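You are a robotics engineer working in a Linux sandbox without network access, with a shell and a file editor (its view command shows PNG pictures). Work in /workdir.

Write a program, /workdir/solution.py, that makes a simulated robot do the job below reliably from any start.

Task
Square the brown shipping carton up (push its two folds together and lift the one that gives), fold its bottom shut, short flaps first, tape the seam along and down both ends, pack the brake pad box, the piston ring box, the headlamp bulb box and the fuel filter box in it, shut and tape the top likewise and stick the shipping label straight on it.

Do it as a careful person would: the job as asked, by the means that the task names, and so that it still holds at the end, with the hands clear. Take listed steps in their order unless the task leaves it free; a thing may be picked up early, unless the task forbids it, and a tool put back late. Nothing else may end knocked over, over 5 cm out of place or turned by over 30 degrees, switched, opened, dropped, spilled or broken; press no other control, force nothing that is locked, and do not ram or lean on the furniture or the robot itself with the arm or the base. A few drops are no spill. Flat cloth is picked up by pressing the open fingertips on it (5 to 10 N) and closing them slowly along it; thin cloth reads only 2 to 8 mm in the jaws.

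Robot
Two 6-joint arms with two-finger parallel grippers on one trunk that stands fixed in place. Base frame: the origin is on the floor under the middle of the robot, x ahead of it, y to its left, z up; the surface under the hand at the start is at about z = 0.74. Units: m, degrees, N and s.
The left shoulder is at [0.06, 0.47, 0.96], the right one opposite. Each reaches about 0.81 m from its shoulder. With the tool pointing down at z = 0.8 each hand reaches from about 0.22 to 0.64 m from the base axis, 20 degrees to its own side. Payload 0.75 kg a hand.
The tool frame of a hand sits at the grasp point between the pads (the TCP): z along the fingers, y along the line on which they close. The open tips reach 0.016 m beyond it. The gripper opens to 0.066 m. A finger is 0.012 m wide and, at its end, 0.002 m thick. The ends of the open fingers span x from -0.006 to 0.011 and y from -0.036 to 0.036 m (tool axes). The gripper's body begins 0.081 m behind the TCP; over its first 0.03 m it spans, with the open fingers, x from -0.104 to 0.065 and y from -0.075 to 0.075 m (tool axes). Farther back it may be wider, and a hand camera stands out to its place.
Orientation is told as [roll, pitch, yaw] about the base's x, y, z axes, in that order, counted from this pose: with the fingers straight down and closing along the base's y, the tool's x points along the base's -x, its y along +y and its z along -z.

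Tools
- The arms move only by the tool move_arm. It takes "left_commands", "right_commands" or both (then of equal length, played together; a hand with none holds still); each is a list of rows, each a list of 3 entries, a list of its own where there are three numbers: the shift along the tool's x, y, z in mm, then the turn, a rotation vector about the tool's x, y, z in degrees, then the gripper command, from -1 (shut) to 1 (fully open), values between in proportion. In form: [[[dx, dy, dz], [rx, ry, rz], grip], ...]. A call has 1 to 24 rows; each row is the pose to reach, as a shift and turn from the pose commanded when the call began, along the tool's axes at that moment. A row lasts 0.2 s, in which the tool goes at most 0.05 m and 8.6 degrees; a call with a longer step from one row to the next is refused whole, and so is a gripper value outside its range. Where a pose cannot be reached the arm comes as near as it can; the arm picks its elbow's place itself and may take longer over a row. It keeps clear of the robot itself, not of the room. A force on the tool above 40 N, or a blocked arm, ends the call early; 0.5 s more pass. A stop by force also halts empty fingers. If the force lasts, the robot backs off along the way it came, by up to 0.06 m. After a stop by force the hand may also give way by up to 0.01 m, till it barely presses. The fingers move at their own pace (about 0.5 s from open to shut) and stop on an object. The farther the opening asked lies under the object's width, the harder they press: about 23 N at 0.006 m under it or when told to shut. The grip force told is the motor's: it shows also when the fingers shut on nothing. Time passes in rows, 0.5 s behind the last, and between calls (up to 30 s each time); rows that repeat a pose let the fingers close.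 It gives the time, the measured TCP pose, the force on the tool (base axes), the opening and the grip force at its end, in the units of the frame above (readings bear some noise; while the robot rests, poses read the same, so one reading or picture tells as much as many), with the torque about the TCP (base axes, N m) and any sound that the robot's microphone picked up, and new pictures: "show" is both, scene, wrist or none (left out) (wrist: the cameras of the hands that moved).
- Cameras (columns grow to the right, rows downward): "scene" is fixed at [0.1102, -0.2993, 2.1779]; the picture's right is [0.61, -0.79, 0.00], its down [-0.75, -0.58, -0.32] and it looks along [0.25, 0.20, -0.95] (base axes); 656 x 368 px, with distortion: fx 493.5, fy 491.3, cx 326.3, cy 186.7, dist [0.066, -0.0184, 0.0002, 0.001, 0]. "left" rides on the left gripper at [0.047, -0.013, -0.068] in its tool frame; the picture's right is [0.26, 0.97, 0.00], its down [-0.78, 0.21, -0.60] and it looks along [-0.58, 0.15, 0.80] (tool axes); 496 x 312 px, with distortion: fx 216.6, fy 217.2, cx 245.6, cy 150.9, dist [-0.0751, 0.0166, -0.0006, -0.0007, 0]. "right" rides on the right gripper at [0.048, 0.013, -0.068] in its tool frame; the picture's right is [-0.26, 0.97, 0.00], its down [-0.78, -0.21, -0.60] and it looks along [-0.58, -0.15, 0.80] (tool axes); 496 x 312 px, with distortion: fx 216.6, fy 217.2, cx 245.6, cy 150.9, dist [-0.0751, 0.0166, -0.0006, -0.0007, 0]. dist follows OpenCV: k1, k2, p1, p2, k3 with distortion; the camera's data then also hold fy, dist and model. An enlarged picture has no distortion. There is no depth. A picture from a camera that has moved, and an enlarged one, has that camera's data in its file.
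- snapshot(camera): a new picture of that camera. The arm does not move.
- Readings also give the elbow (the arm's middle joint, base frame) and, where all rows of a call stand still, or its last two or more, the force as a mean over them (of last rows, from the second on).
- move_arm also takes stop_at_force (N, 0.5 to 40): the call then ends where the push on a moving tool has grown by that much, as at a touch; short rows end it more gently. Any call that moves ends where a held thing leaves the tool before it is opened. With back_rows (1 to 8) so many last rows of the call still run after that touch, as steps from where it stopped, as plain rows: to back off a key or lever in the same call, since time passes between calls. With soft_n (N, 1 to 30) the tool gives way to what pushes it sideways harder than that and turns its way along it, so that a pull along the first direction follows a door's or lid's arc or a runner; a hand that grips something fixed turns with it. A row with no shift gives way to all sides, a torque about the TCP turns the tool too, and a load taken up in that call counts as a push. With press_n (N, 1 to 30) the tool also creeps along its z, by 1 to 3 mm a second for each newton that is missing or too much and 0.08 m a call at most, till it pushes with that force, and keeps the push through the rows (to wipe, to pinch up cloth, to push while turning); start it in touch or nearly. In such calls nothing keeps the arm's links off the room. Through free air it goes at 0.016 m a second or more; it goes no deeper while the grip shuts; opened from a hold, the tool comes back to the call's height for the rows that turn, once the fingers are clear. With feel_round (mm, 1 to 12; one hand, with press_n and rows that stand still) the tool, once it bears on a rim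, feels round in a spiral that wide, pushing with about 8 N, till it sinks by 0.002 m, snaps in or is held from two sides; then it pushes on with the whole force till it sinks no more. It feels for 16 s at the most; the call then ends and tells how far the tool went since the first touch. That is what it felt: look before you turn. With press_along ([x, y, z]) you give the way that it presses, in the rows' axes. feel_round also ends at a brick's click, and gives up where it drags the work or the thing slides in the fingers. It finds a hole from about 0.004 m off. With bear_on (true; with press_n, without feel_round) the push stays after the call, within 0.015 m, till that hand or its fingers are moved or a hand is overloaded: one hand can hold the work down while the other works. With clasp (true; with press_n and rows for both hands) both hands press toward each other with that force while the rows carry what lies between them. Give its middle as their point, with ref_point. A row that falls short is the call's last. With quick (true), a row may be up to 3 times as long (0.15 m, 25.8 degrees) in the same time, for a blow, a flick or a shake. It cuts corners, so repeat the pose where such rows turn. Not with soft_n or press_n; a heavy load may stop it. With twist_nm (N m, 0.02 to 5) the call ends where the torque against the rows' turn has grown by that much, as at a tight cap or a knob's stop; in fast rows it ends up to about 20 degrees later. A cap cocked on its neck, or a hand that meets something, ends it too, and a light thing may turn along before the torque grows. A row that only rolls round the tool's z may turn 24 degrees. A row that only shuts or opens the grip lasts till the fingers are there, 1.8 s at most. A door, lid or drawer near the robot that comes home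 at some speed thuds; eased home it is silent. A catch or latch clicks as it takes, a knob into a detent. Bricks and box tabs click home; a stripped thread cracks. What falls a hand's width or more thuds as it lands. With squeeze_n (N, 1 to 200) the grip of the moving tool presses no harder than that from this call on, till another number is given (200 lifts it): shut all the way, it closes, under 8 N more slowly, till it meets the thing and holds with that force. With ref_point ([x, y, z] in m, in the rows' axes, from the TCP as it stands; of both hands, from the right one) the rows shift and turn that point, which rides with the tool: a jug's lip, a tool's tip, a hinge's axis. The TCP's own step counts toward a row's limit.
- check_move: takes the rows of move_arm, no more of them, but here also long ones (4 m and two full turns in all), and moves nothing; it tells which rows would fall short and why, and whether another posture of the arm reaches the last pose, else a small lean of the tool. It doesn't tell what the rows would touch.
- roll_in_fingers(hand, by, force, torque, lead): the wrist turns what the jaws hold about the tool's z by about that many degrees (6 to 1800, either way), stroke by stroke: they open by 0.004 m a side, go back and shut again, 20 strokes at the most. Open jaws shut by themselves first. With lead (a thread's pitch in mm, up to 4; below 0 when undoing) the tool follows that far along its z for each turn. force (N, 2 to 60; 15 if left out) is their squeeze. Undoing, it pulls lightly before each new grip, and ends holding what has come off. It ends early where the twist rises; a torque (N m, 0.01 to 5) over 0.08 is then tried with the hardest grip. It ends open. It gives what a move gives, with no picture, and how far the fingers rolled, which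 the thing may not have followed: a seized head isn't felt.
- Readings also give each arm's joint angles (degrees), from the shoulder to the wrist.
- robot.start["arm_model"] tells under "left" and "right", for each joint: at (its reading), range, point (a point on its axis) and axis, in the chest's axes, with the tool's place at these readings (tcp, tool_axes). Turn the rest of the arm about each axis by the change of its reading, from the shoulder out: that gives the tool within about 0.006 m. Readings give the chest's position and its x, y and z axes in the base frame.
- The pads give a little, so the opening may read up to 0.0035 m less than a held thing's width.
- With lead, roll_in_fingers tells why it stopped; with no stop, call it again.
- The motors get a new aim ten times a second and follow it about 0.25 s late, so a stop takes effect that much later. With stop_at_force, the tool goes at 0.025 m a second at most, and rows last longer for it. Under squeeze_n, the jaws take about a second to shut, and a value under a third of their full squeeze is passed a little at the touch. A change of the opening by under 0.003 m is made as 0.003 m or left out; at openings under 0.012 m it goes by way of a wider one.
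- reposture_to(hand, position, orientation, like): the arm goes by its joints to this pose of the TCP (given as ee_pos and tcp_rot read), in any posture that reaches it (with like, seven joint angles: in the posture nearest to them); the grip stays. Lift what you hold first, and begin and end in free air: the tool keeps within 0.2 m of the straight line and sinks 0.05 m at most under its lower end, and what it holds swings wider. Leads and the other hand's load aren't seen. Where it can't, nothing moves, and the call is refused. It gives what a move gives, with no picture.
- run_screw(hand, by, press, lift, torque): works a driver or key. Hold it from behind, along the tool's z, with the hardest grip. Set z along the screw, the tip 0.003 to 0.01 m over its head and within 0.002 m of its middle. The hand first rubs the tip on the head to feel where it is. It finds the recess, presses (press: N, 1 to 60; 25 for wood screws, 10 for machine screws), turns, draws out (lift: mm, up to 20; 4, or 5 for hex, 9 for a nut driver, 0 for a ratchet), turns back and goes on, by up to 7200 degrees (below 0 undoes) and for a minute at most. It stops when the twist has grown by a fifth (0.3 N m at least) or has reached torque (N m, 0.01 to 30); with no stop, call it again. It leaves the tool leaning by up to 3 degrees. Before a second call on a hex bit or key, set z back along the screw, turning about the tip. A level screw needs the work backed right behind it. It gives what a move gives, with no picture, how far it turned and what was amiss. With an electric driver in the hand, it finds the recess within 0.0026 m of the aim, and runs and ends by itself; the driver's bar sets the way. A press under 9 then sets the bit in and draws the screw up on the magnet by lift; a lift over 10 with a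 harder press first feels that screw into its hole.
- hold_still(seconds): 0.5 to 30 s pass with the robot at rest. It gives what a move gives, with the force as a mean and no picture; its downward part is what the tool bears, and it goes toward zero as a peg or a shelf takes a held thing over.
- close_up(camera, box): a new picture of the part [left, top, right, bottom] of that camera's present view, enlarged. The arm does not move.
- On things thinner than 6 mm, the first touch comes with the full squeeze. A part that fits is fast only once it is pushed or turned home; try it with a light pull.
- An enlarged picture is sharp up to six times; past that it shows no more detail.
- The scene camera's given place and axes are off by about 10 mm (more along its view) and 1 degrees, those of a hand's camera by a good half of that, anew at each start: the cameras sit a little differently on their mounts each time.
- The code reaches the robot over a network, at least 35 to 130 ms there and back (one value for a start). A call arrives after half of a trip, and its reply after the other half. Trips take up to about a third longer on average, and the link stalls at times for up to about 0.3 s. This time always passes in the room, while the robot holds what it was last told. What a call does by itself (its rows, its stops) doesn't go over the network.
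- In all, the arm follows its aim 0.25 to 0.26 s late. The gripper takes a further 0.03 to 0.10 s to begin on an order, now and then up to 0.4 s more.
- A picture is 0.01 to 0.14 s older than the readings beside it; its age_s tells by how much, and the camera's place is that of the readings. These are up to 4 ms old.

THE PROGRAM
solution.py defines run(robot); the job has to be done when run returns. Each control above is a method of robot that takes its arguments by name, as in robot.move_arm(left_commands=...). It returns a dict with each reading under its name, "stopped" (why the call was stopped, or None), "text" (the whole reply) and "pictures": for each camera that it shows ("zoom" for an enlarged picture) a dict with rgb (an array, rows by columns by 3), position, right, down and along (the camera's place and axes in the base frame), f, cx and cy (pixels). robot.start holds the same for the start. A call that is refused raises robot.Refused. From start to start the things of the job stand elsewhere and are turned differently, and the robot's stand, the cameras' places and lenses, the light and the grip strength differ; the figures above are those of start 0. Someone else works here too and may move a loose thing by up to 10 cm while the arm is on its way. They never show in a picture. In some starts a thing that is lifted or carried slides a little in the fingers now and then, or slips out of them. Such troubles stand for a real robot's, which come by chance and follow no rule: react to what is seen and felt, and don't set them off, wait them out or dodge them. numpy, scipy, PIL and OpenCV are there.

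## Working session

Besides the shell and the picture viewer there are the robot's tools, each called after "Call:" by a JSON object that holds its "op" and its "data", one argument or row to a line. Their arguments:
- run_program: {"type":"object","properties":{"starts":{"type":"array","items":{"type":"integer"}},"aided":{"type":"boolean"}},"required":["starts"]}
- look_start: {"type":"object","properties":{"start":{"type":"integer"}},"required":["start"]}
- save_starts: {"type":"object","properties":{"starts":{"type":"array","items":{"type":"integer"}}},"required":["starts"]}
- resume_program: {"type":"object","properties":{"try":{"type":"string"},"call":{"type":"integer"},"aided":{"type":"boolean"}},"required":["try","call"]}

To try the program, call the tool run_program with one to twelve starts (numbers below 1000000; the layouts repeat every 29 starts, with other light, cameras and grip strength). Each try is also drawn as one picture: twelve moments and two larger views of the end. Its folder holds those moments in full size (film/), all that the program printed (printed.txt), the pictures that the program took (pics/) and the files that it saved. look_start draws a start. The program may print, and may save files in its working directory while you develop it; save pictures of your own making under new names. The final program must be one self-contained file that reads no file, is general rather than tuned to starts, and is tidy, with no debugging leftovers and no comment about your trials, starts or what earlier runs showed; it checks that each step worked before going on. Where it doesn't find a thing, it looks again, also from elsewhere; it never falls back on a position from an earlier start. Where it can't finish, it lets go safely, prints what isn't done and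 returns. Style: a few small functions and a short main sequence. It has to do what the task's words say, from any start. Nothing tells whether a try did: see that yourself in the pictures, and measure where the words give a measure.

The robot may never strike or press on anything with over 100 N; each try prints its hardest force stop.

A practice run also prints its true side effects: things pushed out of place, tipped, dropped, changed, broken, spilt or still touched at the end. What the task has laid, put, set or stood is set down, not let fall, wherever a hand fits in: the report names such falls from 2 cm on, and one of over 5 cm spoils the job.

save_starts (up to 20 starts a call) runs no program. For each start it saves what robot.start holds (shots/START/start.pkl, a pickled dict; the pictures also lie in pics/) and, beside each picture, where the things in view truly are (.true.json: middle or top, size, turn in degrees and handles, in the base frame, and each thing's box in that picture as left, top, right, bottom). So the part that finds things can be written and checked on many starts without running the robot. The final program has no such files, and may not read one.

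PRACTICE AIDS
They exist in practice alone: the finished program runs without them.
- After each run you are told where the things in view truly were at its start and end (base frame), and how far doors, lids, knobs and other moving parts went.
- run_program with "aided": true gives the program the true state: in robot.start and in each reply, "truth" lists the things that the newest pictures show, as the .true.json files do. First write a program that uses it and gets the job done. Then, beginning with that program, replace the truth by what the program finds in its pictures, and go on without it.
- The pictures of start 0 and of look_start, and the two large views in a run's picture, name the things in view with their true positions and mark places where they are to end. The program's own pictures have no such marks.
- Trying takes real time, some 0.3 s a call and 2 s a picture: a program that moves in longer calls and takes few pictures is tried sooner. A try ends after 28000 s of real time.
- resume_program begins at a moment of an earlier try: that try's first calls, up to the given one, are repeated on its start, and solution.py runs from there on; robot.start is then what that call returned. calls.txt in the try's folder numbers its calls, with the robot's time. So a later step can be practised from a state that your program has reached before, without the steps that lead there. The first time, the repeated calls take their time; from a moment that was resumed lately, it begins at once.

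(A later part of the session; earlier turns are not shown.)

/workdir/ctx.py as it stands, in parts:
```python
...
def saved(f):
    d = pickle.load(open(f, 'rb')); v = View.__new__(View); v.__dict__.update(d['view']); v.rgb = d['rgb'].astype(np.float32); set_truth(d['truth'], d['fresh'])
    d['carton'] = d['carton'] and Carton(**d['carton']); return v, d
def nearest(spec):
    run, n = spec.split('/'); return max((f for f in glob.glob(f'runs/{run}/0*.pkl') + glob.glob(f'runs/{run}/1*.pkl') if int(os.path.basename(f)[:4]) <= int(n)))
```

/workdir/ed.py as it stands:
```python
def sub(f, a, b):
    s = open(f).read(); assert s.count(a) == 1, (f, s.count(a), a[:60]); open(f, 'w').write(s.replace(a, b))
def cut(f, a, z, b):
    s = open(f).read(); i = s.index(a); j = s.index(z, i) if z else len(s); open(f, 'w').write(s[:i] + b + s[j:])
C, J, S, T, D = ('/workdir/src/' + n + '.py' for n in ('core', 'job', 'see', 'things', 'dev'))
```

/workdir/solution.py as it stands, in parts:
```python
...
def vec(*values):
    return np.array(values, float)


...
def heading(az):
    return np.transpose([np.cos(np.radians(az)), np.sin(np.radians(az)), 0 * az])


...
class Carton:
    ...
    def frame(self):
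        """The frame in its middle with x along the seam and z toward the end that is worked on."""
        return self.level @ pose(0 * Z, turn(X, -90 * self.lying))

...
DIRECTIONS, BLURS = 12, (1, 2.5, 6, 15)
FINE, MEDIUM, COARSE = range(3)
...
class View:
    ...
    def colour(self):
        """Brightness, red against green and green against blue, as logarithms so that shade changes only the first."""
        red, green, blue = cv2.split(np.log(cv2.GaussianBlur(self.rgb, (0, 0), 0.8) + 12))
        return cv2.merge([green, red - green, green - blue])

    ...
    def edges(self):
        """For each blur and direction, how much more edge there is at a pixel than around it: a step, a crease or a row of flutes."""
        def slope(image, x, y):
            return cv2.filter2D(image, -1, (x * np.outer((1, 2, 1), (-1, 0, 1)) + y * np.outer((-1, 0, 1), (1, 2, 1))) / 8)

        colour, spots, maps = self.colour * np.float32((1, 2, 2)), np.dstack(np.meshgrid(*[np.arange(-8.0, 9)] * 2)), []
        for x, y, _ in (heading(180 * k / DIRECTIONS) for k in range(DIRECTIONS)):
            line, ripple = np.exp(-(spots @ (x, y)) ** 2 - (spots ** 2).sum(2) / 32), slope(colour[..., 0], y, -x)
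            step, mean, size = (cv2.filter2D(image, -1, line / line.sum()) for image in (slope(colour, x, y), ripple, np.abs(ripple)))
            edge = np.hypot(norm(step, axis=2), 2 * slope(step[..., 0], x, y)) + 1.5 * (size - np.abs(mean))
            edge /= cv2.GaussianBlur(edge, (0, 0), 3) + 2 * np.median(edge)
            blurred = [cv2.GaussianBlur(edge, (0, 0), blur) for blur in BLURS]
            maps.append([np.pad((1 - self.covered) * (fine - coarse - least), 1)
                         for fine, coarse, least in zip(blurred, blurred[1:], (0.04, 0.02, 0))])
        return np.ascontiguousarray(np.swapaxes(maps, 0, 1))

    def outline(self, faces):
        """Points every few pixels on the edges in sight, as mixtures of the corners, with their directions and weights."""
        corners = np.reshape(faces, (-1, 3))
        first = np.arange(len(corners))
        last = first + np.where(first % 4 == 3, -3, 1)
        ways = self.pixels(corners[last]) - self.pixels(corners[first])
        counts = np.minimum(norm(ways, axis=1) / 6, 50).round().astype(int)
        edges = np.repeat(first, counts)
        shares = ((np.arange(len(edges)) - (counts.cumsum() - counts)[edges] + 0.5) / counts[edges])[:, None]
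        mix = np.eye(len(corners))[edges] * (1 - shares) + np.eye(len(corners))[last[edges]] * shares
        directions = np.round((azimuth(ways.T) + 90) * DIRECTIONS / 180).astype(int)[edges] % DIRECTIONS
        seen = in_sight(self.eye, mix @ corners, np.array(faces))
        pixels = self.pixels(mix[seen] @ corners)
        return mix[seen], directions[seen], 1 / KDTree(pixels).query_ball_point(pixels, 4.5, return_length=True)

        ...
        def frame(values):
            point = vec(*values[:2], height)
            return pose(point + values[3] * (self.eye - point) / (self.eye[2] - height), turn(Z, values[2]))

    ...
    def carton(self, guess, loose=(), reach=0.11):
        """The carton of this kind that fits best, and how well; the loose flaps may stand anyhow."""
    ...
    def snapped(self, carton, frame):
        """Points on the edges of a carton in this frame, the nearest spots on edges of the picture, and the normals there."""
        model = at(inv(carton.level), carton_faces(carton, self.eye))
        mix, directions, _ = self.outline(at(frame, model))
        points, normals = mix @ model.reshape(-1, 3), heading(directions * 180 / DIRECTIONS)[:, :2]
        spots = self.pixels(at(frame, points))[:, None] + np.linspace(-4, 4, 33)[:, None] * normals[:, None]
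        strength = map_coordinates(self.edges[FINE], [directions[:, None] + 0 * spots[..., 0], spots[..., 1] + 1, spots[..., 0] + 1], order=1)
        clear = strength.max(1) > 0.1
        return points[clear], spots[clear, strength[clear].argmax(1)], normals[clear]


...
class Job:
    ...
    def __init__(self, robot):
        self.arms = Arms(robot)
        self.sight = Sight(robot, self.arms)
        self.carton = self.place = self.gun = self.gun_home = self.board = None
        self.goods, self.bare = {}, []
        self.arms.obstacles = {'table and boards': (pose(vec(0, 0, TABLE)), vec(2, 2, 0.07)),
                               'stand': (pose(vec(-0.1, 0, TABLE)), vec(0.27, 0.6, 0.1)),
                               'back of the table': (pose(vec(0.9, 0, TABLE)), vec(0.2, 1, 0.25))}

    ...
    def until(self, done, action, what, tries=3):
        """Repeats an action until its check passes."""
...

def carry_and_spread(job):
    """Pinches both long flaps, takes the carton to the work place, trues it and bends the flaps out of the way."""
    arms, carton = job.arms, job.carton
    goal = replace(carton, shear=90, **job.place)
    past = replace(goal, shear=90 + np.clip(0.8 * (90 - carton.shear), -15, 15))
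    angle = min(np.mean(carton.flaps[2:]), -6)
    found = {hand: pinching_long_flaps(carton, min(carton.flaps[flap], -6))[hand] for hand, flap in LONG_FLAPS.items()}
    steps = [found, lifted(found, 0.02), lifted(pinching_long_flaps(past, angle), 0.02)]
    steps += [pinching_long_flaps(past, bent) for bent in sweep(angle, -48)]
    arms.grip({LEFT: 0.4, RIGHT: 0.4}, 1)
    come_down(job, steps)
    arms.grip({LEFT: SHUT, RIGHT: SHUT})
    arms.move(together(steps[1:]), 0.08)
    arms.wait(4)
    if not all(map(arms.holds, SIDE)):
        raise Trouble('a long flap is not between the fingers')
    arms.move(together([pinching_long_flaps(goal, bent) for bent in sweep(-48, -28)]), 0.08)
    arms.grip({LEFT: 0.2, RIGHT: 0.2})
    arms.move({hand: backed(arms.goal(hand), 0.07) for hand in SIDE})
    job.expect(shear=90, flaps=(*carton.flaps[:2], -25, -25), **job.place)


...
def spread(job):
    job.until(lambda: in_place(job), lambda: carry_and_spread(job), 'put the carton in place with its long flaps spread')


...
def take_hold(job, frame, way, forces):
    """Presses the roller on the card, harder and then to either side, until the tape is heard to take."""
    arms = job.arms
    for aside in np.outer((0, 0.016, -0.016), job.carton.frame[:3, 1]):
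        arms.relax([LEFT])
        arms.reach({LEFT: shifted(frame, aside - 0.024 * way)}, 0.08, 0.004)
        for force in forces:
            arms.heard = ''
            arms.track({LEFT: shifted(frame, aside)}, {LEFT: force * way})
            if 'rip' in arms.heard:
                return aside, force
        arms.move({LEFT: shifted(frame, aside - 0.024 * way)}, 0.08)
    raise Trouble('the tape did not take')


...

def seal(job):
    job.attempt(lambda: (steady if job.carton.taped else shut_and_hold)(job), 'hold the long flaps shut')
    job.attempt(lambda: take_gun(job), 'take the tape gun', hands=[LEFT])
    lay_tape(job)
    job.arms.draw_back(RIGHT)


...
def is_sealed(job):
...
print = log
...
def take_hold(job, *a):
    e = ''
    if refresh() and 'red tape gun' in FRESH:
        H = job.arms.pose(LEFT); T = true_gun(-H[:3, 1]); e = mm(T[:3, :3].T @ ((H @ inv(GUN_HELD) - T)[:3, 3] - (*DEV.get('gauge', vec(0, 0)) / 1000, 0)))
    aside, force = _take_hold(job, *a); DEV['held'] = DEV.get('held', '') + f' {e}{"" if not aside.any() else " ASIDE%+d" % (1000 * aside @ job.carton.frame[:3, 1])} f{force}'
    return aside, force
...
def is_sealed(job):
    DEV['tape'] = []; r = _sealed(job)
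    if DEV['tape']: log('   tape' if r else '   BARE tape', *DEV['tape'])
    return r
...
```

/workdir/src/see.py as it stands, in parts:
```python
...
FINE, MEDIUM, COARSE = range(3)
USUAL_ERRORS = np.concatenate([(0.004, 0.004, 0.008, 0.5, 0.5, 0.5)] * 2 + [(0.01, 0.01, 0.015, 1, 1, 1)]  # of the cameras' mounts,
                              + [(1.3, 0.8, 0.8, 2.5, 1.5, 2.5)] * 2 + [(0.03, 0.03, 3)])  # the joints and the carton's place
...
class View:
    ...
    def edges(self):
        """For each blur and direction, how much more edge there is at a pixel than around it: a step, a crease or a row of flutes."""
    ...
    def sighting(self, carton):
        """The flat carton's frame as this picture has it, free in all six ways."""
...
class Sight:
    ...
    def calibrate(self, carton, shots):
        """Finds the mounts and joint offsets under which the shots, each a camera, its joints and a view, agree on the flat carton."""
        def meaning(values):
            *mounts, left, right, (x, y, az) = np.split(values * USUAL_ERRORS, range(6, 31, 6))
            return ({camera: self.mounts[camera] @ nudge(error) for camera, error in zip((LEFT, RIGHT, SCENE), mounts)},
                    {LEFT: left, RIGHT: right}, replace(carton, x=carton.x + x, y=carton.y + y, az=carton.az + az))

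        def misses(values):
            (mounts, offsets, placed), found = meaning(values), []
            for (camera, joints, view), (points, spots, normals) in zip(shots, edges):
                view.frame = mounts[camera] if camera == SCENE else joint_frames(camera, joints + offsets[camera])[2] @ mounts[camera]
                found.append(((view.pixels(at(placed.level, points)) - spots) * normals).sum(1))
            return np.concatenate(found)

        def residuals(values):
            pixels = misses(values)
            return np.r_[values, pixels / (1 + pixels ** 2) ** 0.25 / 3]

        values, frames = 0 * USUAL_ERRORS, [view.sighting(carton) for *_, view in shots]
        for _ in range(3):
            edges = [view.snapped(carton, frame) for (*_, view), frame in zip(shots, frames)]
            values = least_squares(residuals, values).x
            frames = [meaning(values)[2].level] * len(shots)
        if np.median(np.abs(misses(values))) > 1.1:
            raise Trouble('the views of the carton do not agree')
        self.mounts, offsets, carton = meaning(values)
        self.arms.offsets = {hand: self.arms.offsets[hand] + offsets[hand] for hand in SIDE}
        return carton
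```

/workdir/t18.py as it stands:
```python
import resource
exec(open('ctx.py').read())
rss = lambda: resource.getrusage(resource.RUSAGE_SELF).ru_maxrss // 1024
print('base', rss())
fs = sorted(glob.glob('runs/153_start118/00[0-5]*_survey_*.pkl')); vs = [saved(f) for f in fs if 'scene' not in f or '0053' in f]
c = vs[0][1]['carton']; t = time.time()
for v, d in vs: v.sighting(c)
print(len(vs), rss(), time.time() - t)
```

```bash
cd /workdir && python3 - <<'E'
from ed import *
sub(S, """        values, frames = 0 * USUAL_ERRORS, [view.sighting(carton) for *_, view in shots]
""", """        values, frames = 0 * USUAL_ERRORS, []
        for *_, view in shots:
            frames.append(view.sighting(carton))
            view.edges = view.edges[:MEDIUM].copy()  # only the fine ones are needed from here on
""")
E
grep -H "held" runs/151_start*/log.txt runs/153_start*/log.txt | sed -e 's/runs.//; s/.log.txt://; s/  */ /g; s/\[ /[/g' | cut -c1-150; grep -H offsets runs/151_start*/log.txt runs/153_start1{18,24}/log.txt | sed -e 's/runs.//; s/.log.txt://; s/  */ /g; s/\[ /[/g' | cut -d']' -f1
```

```text
151_start34 held [2 -1 11] f8 [3 -1 8] f7 [-1 5 17] f5 [-1 1 11] f5.5
151_start34 held [1 -2 5] f8 [3 0 -2] f3 [2 4 5] f8 [0 -2 2] f5.5
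151_start56 held [6 2 -5] f5 [6 1 -7] f5.5 [6 11 0] f8 [7 9 4] f5.5
151_start58 held [6 1 -1] f10 [6 3 -2] f5.5 [5 9 2] f10 [-3 -1 10] f5.5
151_start58 held 
151_start58 held [4 0 8] f8 [5 3 1] f5.5 [4 11 8] f8 [2 1 6] f5.5
151_start59 held [6 2 7] f8 [7 5 2] f3 [6 8 5] f10 [7 6 4] f5.5
151_start59 held [1 3 6] f5.5
151_start59 held [5 3 6] f8 [6 3 0] f7 [4 8 7] f8 [6 6 2] f5.5
151_start68 held [3 -2 5] f5 [2 0 6] f5.5 [2 10 11] f5 [3 5 6] f5.5
151_start68 held [5 -1 -3] f8 [4 0 -1] f5.5 [5 7 6] f8 [5 5 0] f5.5
151_start71 held [2 2 -1] f5 [3 2 0] f5.5 [2 9 9] f5 [-1 7 8] f5.5
151_start73 held [4 0 3] f5 [4 1 5] f5.5 [4 8 11] f5 [3 4 1] f5.5
151_start73 held [3 0 9] f8 [5 3 4] f5.5 [4 6 6] f5 [5 3 -15] f7
151_start80 held [8 -1 3] f10 [8 0 2] f3 [8 5 2] f10 [8 6 0] f5.5
151_start80 held [7 0 -4] f10 [6 -2 -6] f5.5 [9 11 1] f8 [7 6 -4] f3
151_start86 held [2 -5 -11] ASIDE-16 f5 [3 -2 -18] ASIDE-16 f7 [2 6 -6] f5 [-1 2 -2] f3
153_start118 held [3 -3 19] f8 [2 -2 10] ASIDE+16 f8.5 [4 14 12] f8 [1 2 20] f8.5
153_start118 held [1 -3 29] ASIDE+16 f3
153_start118 held [2 -4 20] f8.5
153_start118 held [1 -2 12] f8 [1 -1 2] f8.5 [3 14 6] f5 [0 -3 12] f5.5
153_start124 held [4 2 1] f5 [6 1 3] f5.5 [3 12 6] f5 [3 5 2] f5.5
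153_start124 held [1 1 10] f5 [2 1 7] f5.5 [1 9 8] f5 [2 4 1] f5.5
151_start34 offsets [1. -0.3 0.2 -3.8 -0.7 2.7
151_start56 offsets [1.2 -0.2 0.2 -0.3 -1.1 -3.9
151_start58 offsets [-0. -0.3 0.1 0.1 -0.1 -2.7
151_start59 offsets [0.5 -0.3 0.1 0.3 -1.3 -0.3
151_start68 offsets [1.3 -0.1 0. -4.6 0.2 2.2
151_start71 offsets [0.4 -0.4 0.3 -1.3 1.5 -1.7
151_start73 offsets [0.8 0. -0.2 -3.6 1.4 -1.3
151_start80 offsets [-1.1 -0.2 0.5 2.4 0.1 -1.5
151_start86 offsets [0.9 -0.7 1. -3.2 1.2 0.6
153_start118 offsets [2.8 0.1 -0.3 -5.5 -1.8 -0.4
153_start124 offsets [-0.8 -0.5 0.3 0.5 0.2 1.2
```

```bash
cd /workdir && export OMP_NUM_THREADS=1 && python3 - <<'E'
from ed import *
sub(J, "    for aside in np.outer((0, 0.016, -0.016), job.carton.frame[:3, 1]):", "    for aside in np.outer(job.lane + vec(0, 0.016, -0.016), job.carton.frame[:3, 1]):")
sub(J, "self.carton = self.place = self.gun = self.gun_home = self.board = None", "self.carton = self.place = self.gun = self.gun_home = self.board = self.lane = None")
sub(J, """def seal(job):
""", """def seal(job, lane):
    \"\"\"The gun sits a little differently in each grip, so each try aims at another lane across the seam.\"\"\"
    job.lane = lane
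""")
sub(J, """    spread(job)
    job.until(lambda: is_sealed(job), lambda: seal(job), 'shut and tape the carton')""", """    lanes = cycle((0.003, 0.012, -0.007))
    spread(job)
    job.until(lambda: is_sealed(job), lambda: seal(job, next(lanes)), 'shut and tape the carton', tries=6)""")
sub(D, """{"" if not aside.any() else " ASIDE%+d" % (1000 * aside @ job.carton.frame[:3, 1])}""", """{"" if abs(aside @ job.carton.frame[:3, 1] - job.lane) < .001 else " ASIDE%+d" % (1000 * aside @ job.carton.frame[:3, 1])}""")
E
sed -i 's/^for v, d in vs: v.sighting(c)/for v, d in vs: v.sighting(c); v.edges = v.edges[:1].copy()/' t18.py; python3 t18.py; ./b.py -s && python3 -c "exec(open('solution.py').read())" && rm -rf runs/153_start{120,122,123,125,127,128,130,133,143}/0*.pkl
```

```text
base 102
13 371 15.218477487564087
```

```bash
cd /workdir && export OMP_NUM_THREADS=1 && python3 - <<'E'
from ed import *
cut(S, "        colour, spots, maps = self.colour", "    def outline(", '''        colour, spots = self.colour * np.float32((1, 2, 2)), np.dstack(np.meshgrid(*[np.arange(-8.0, 9)] * 2))
        maps = np.zeros((3, DIRECTIONS, *np.add(self.covered.shape, 2)), np.float16)
        for k, (x, y, _) in enumerate(heading(np.arange(0, 180, 180 / DIRECTIONS))):
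            line, ripple = np.exp(-(spots @ (x, y)) ** 2 - (spots ** 2).sum(2) / 32), slope(colour[..., 0], y, -x)
            step, mean, size = (cv2.filter2D(image, -1, line / line.sum()) for image in (slope(colour, x, y), ripple, np.abs(ripple)))
            edge = np.hypot(norm(step, axis=2), 2 * slope(step[..., 0], x, y)) + 1.5 * (size - np.abs(mean))
            edge /= cv2.GaussianBlur(edge, (0, 0), 3) + 2 * np.median(edge)
            blurred = [cv2.GaussianBlur(edge, (0, 0), blur) for blur in BLURS]
            maps[:, k, 1:-1, 1:-1] = [(1 - self.covered) * (fine - coarse - least)
                                      for fine, coarse, least in zip(blurred, blurred[1:], (0.04, 0.02, 0))]
        return maps

''')
sub(S, "        strength = map_coordinates(self.edges[FINE], [directions[:, None] + 0 * spots[..., 0], spots[..., 1] + 1, spots[..., 0] + 1], order=1)",
"        places = [directions[:, None] + 0 * spots[..., 0], spots[..., 1] + 1, spots[..., 0] + 1]\n        strength = map_coordinates(np.float32(self.edges[FINE]), places, order=1)")
E
python3 t18.py; cat > t19.py <<'E'
exec(open('ctx.py').read())
import cProfile, pstats
v, d = saved(nearest('153_start118/171')); t = time.time(); v.edges; print('edges', time.time() - t)
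t = time.time(); print(v.carton(d['carton'], (0, 1)), time.time() - t)
E
python3 t19.py;  ./b.py -s && python3 -c "exec(open('solution.py').read())"
```

```text
base 102
13 244 11.611409902572632
edges 1.1178455352783203
(Carton(x=np.float64(0.3748178951209041), y=np.float64(0.061725652050332994), az=np.float64(47.07518499469273), shear=np.float64(88.8516023878395), lying=False, based=False, flaps=(np.float64(66.32092624097199), np.float64(-1.9877286694449898), np.float64(-23.91115310699333), np.float64(-22.913193622819385)), taped=False), np.float64(60.11971463586427)) 2.2957468032836914
```

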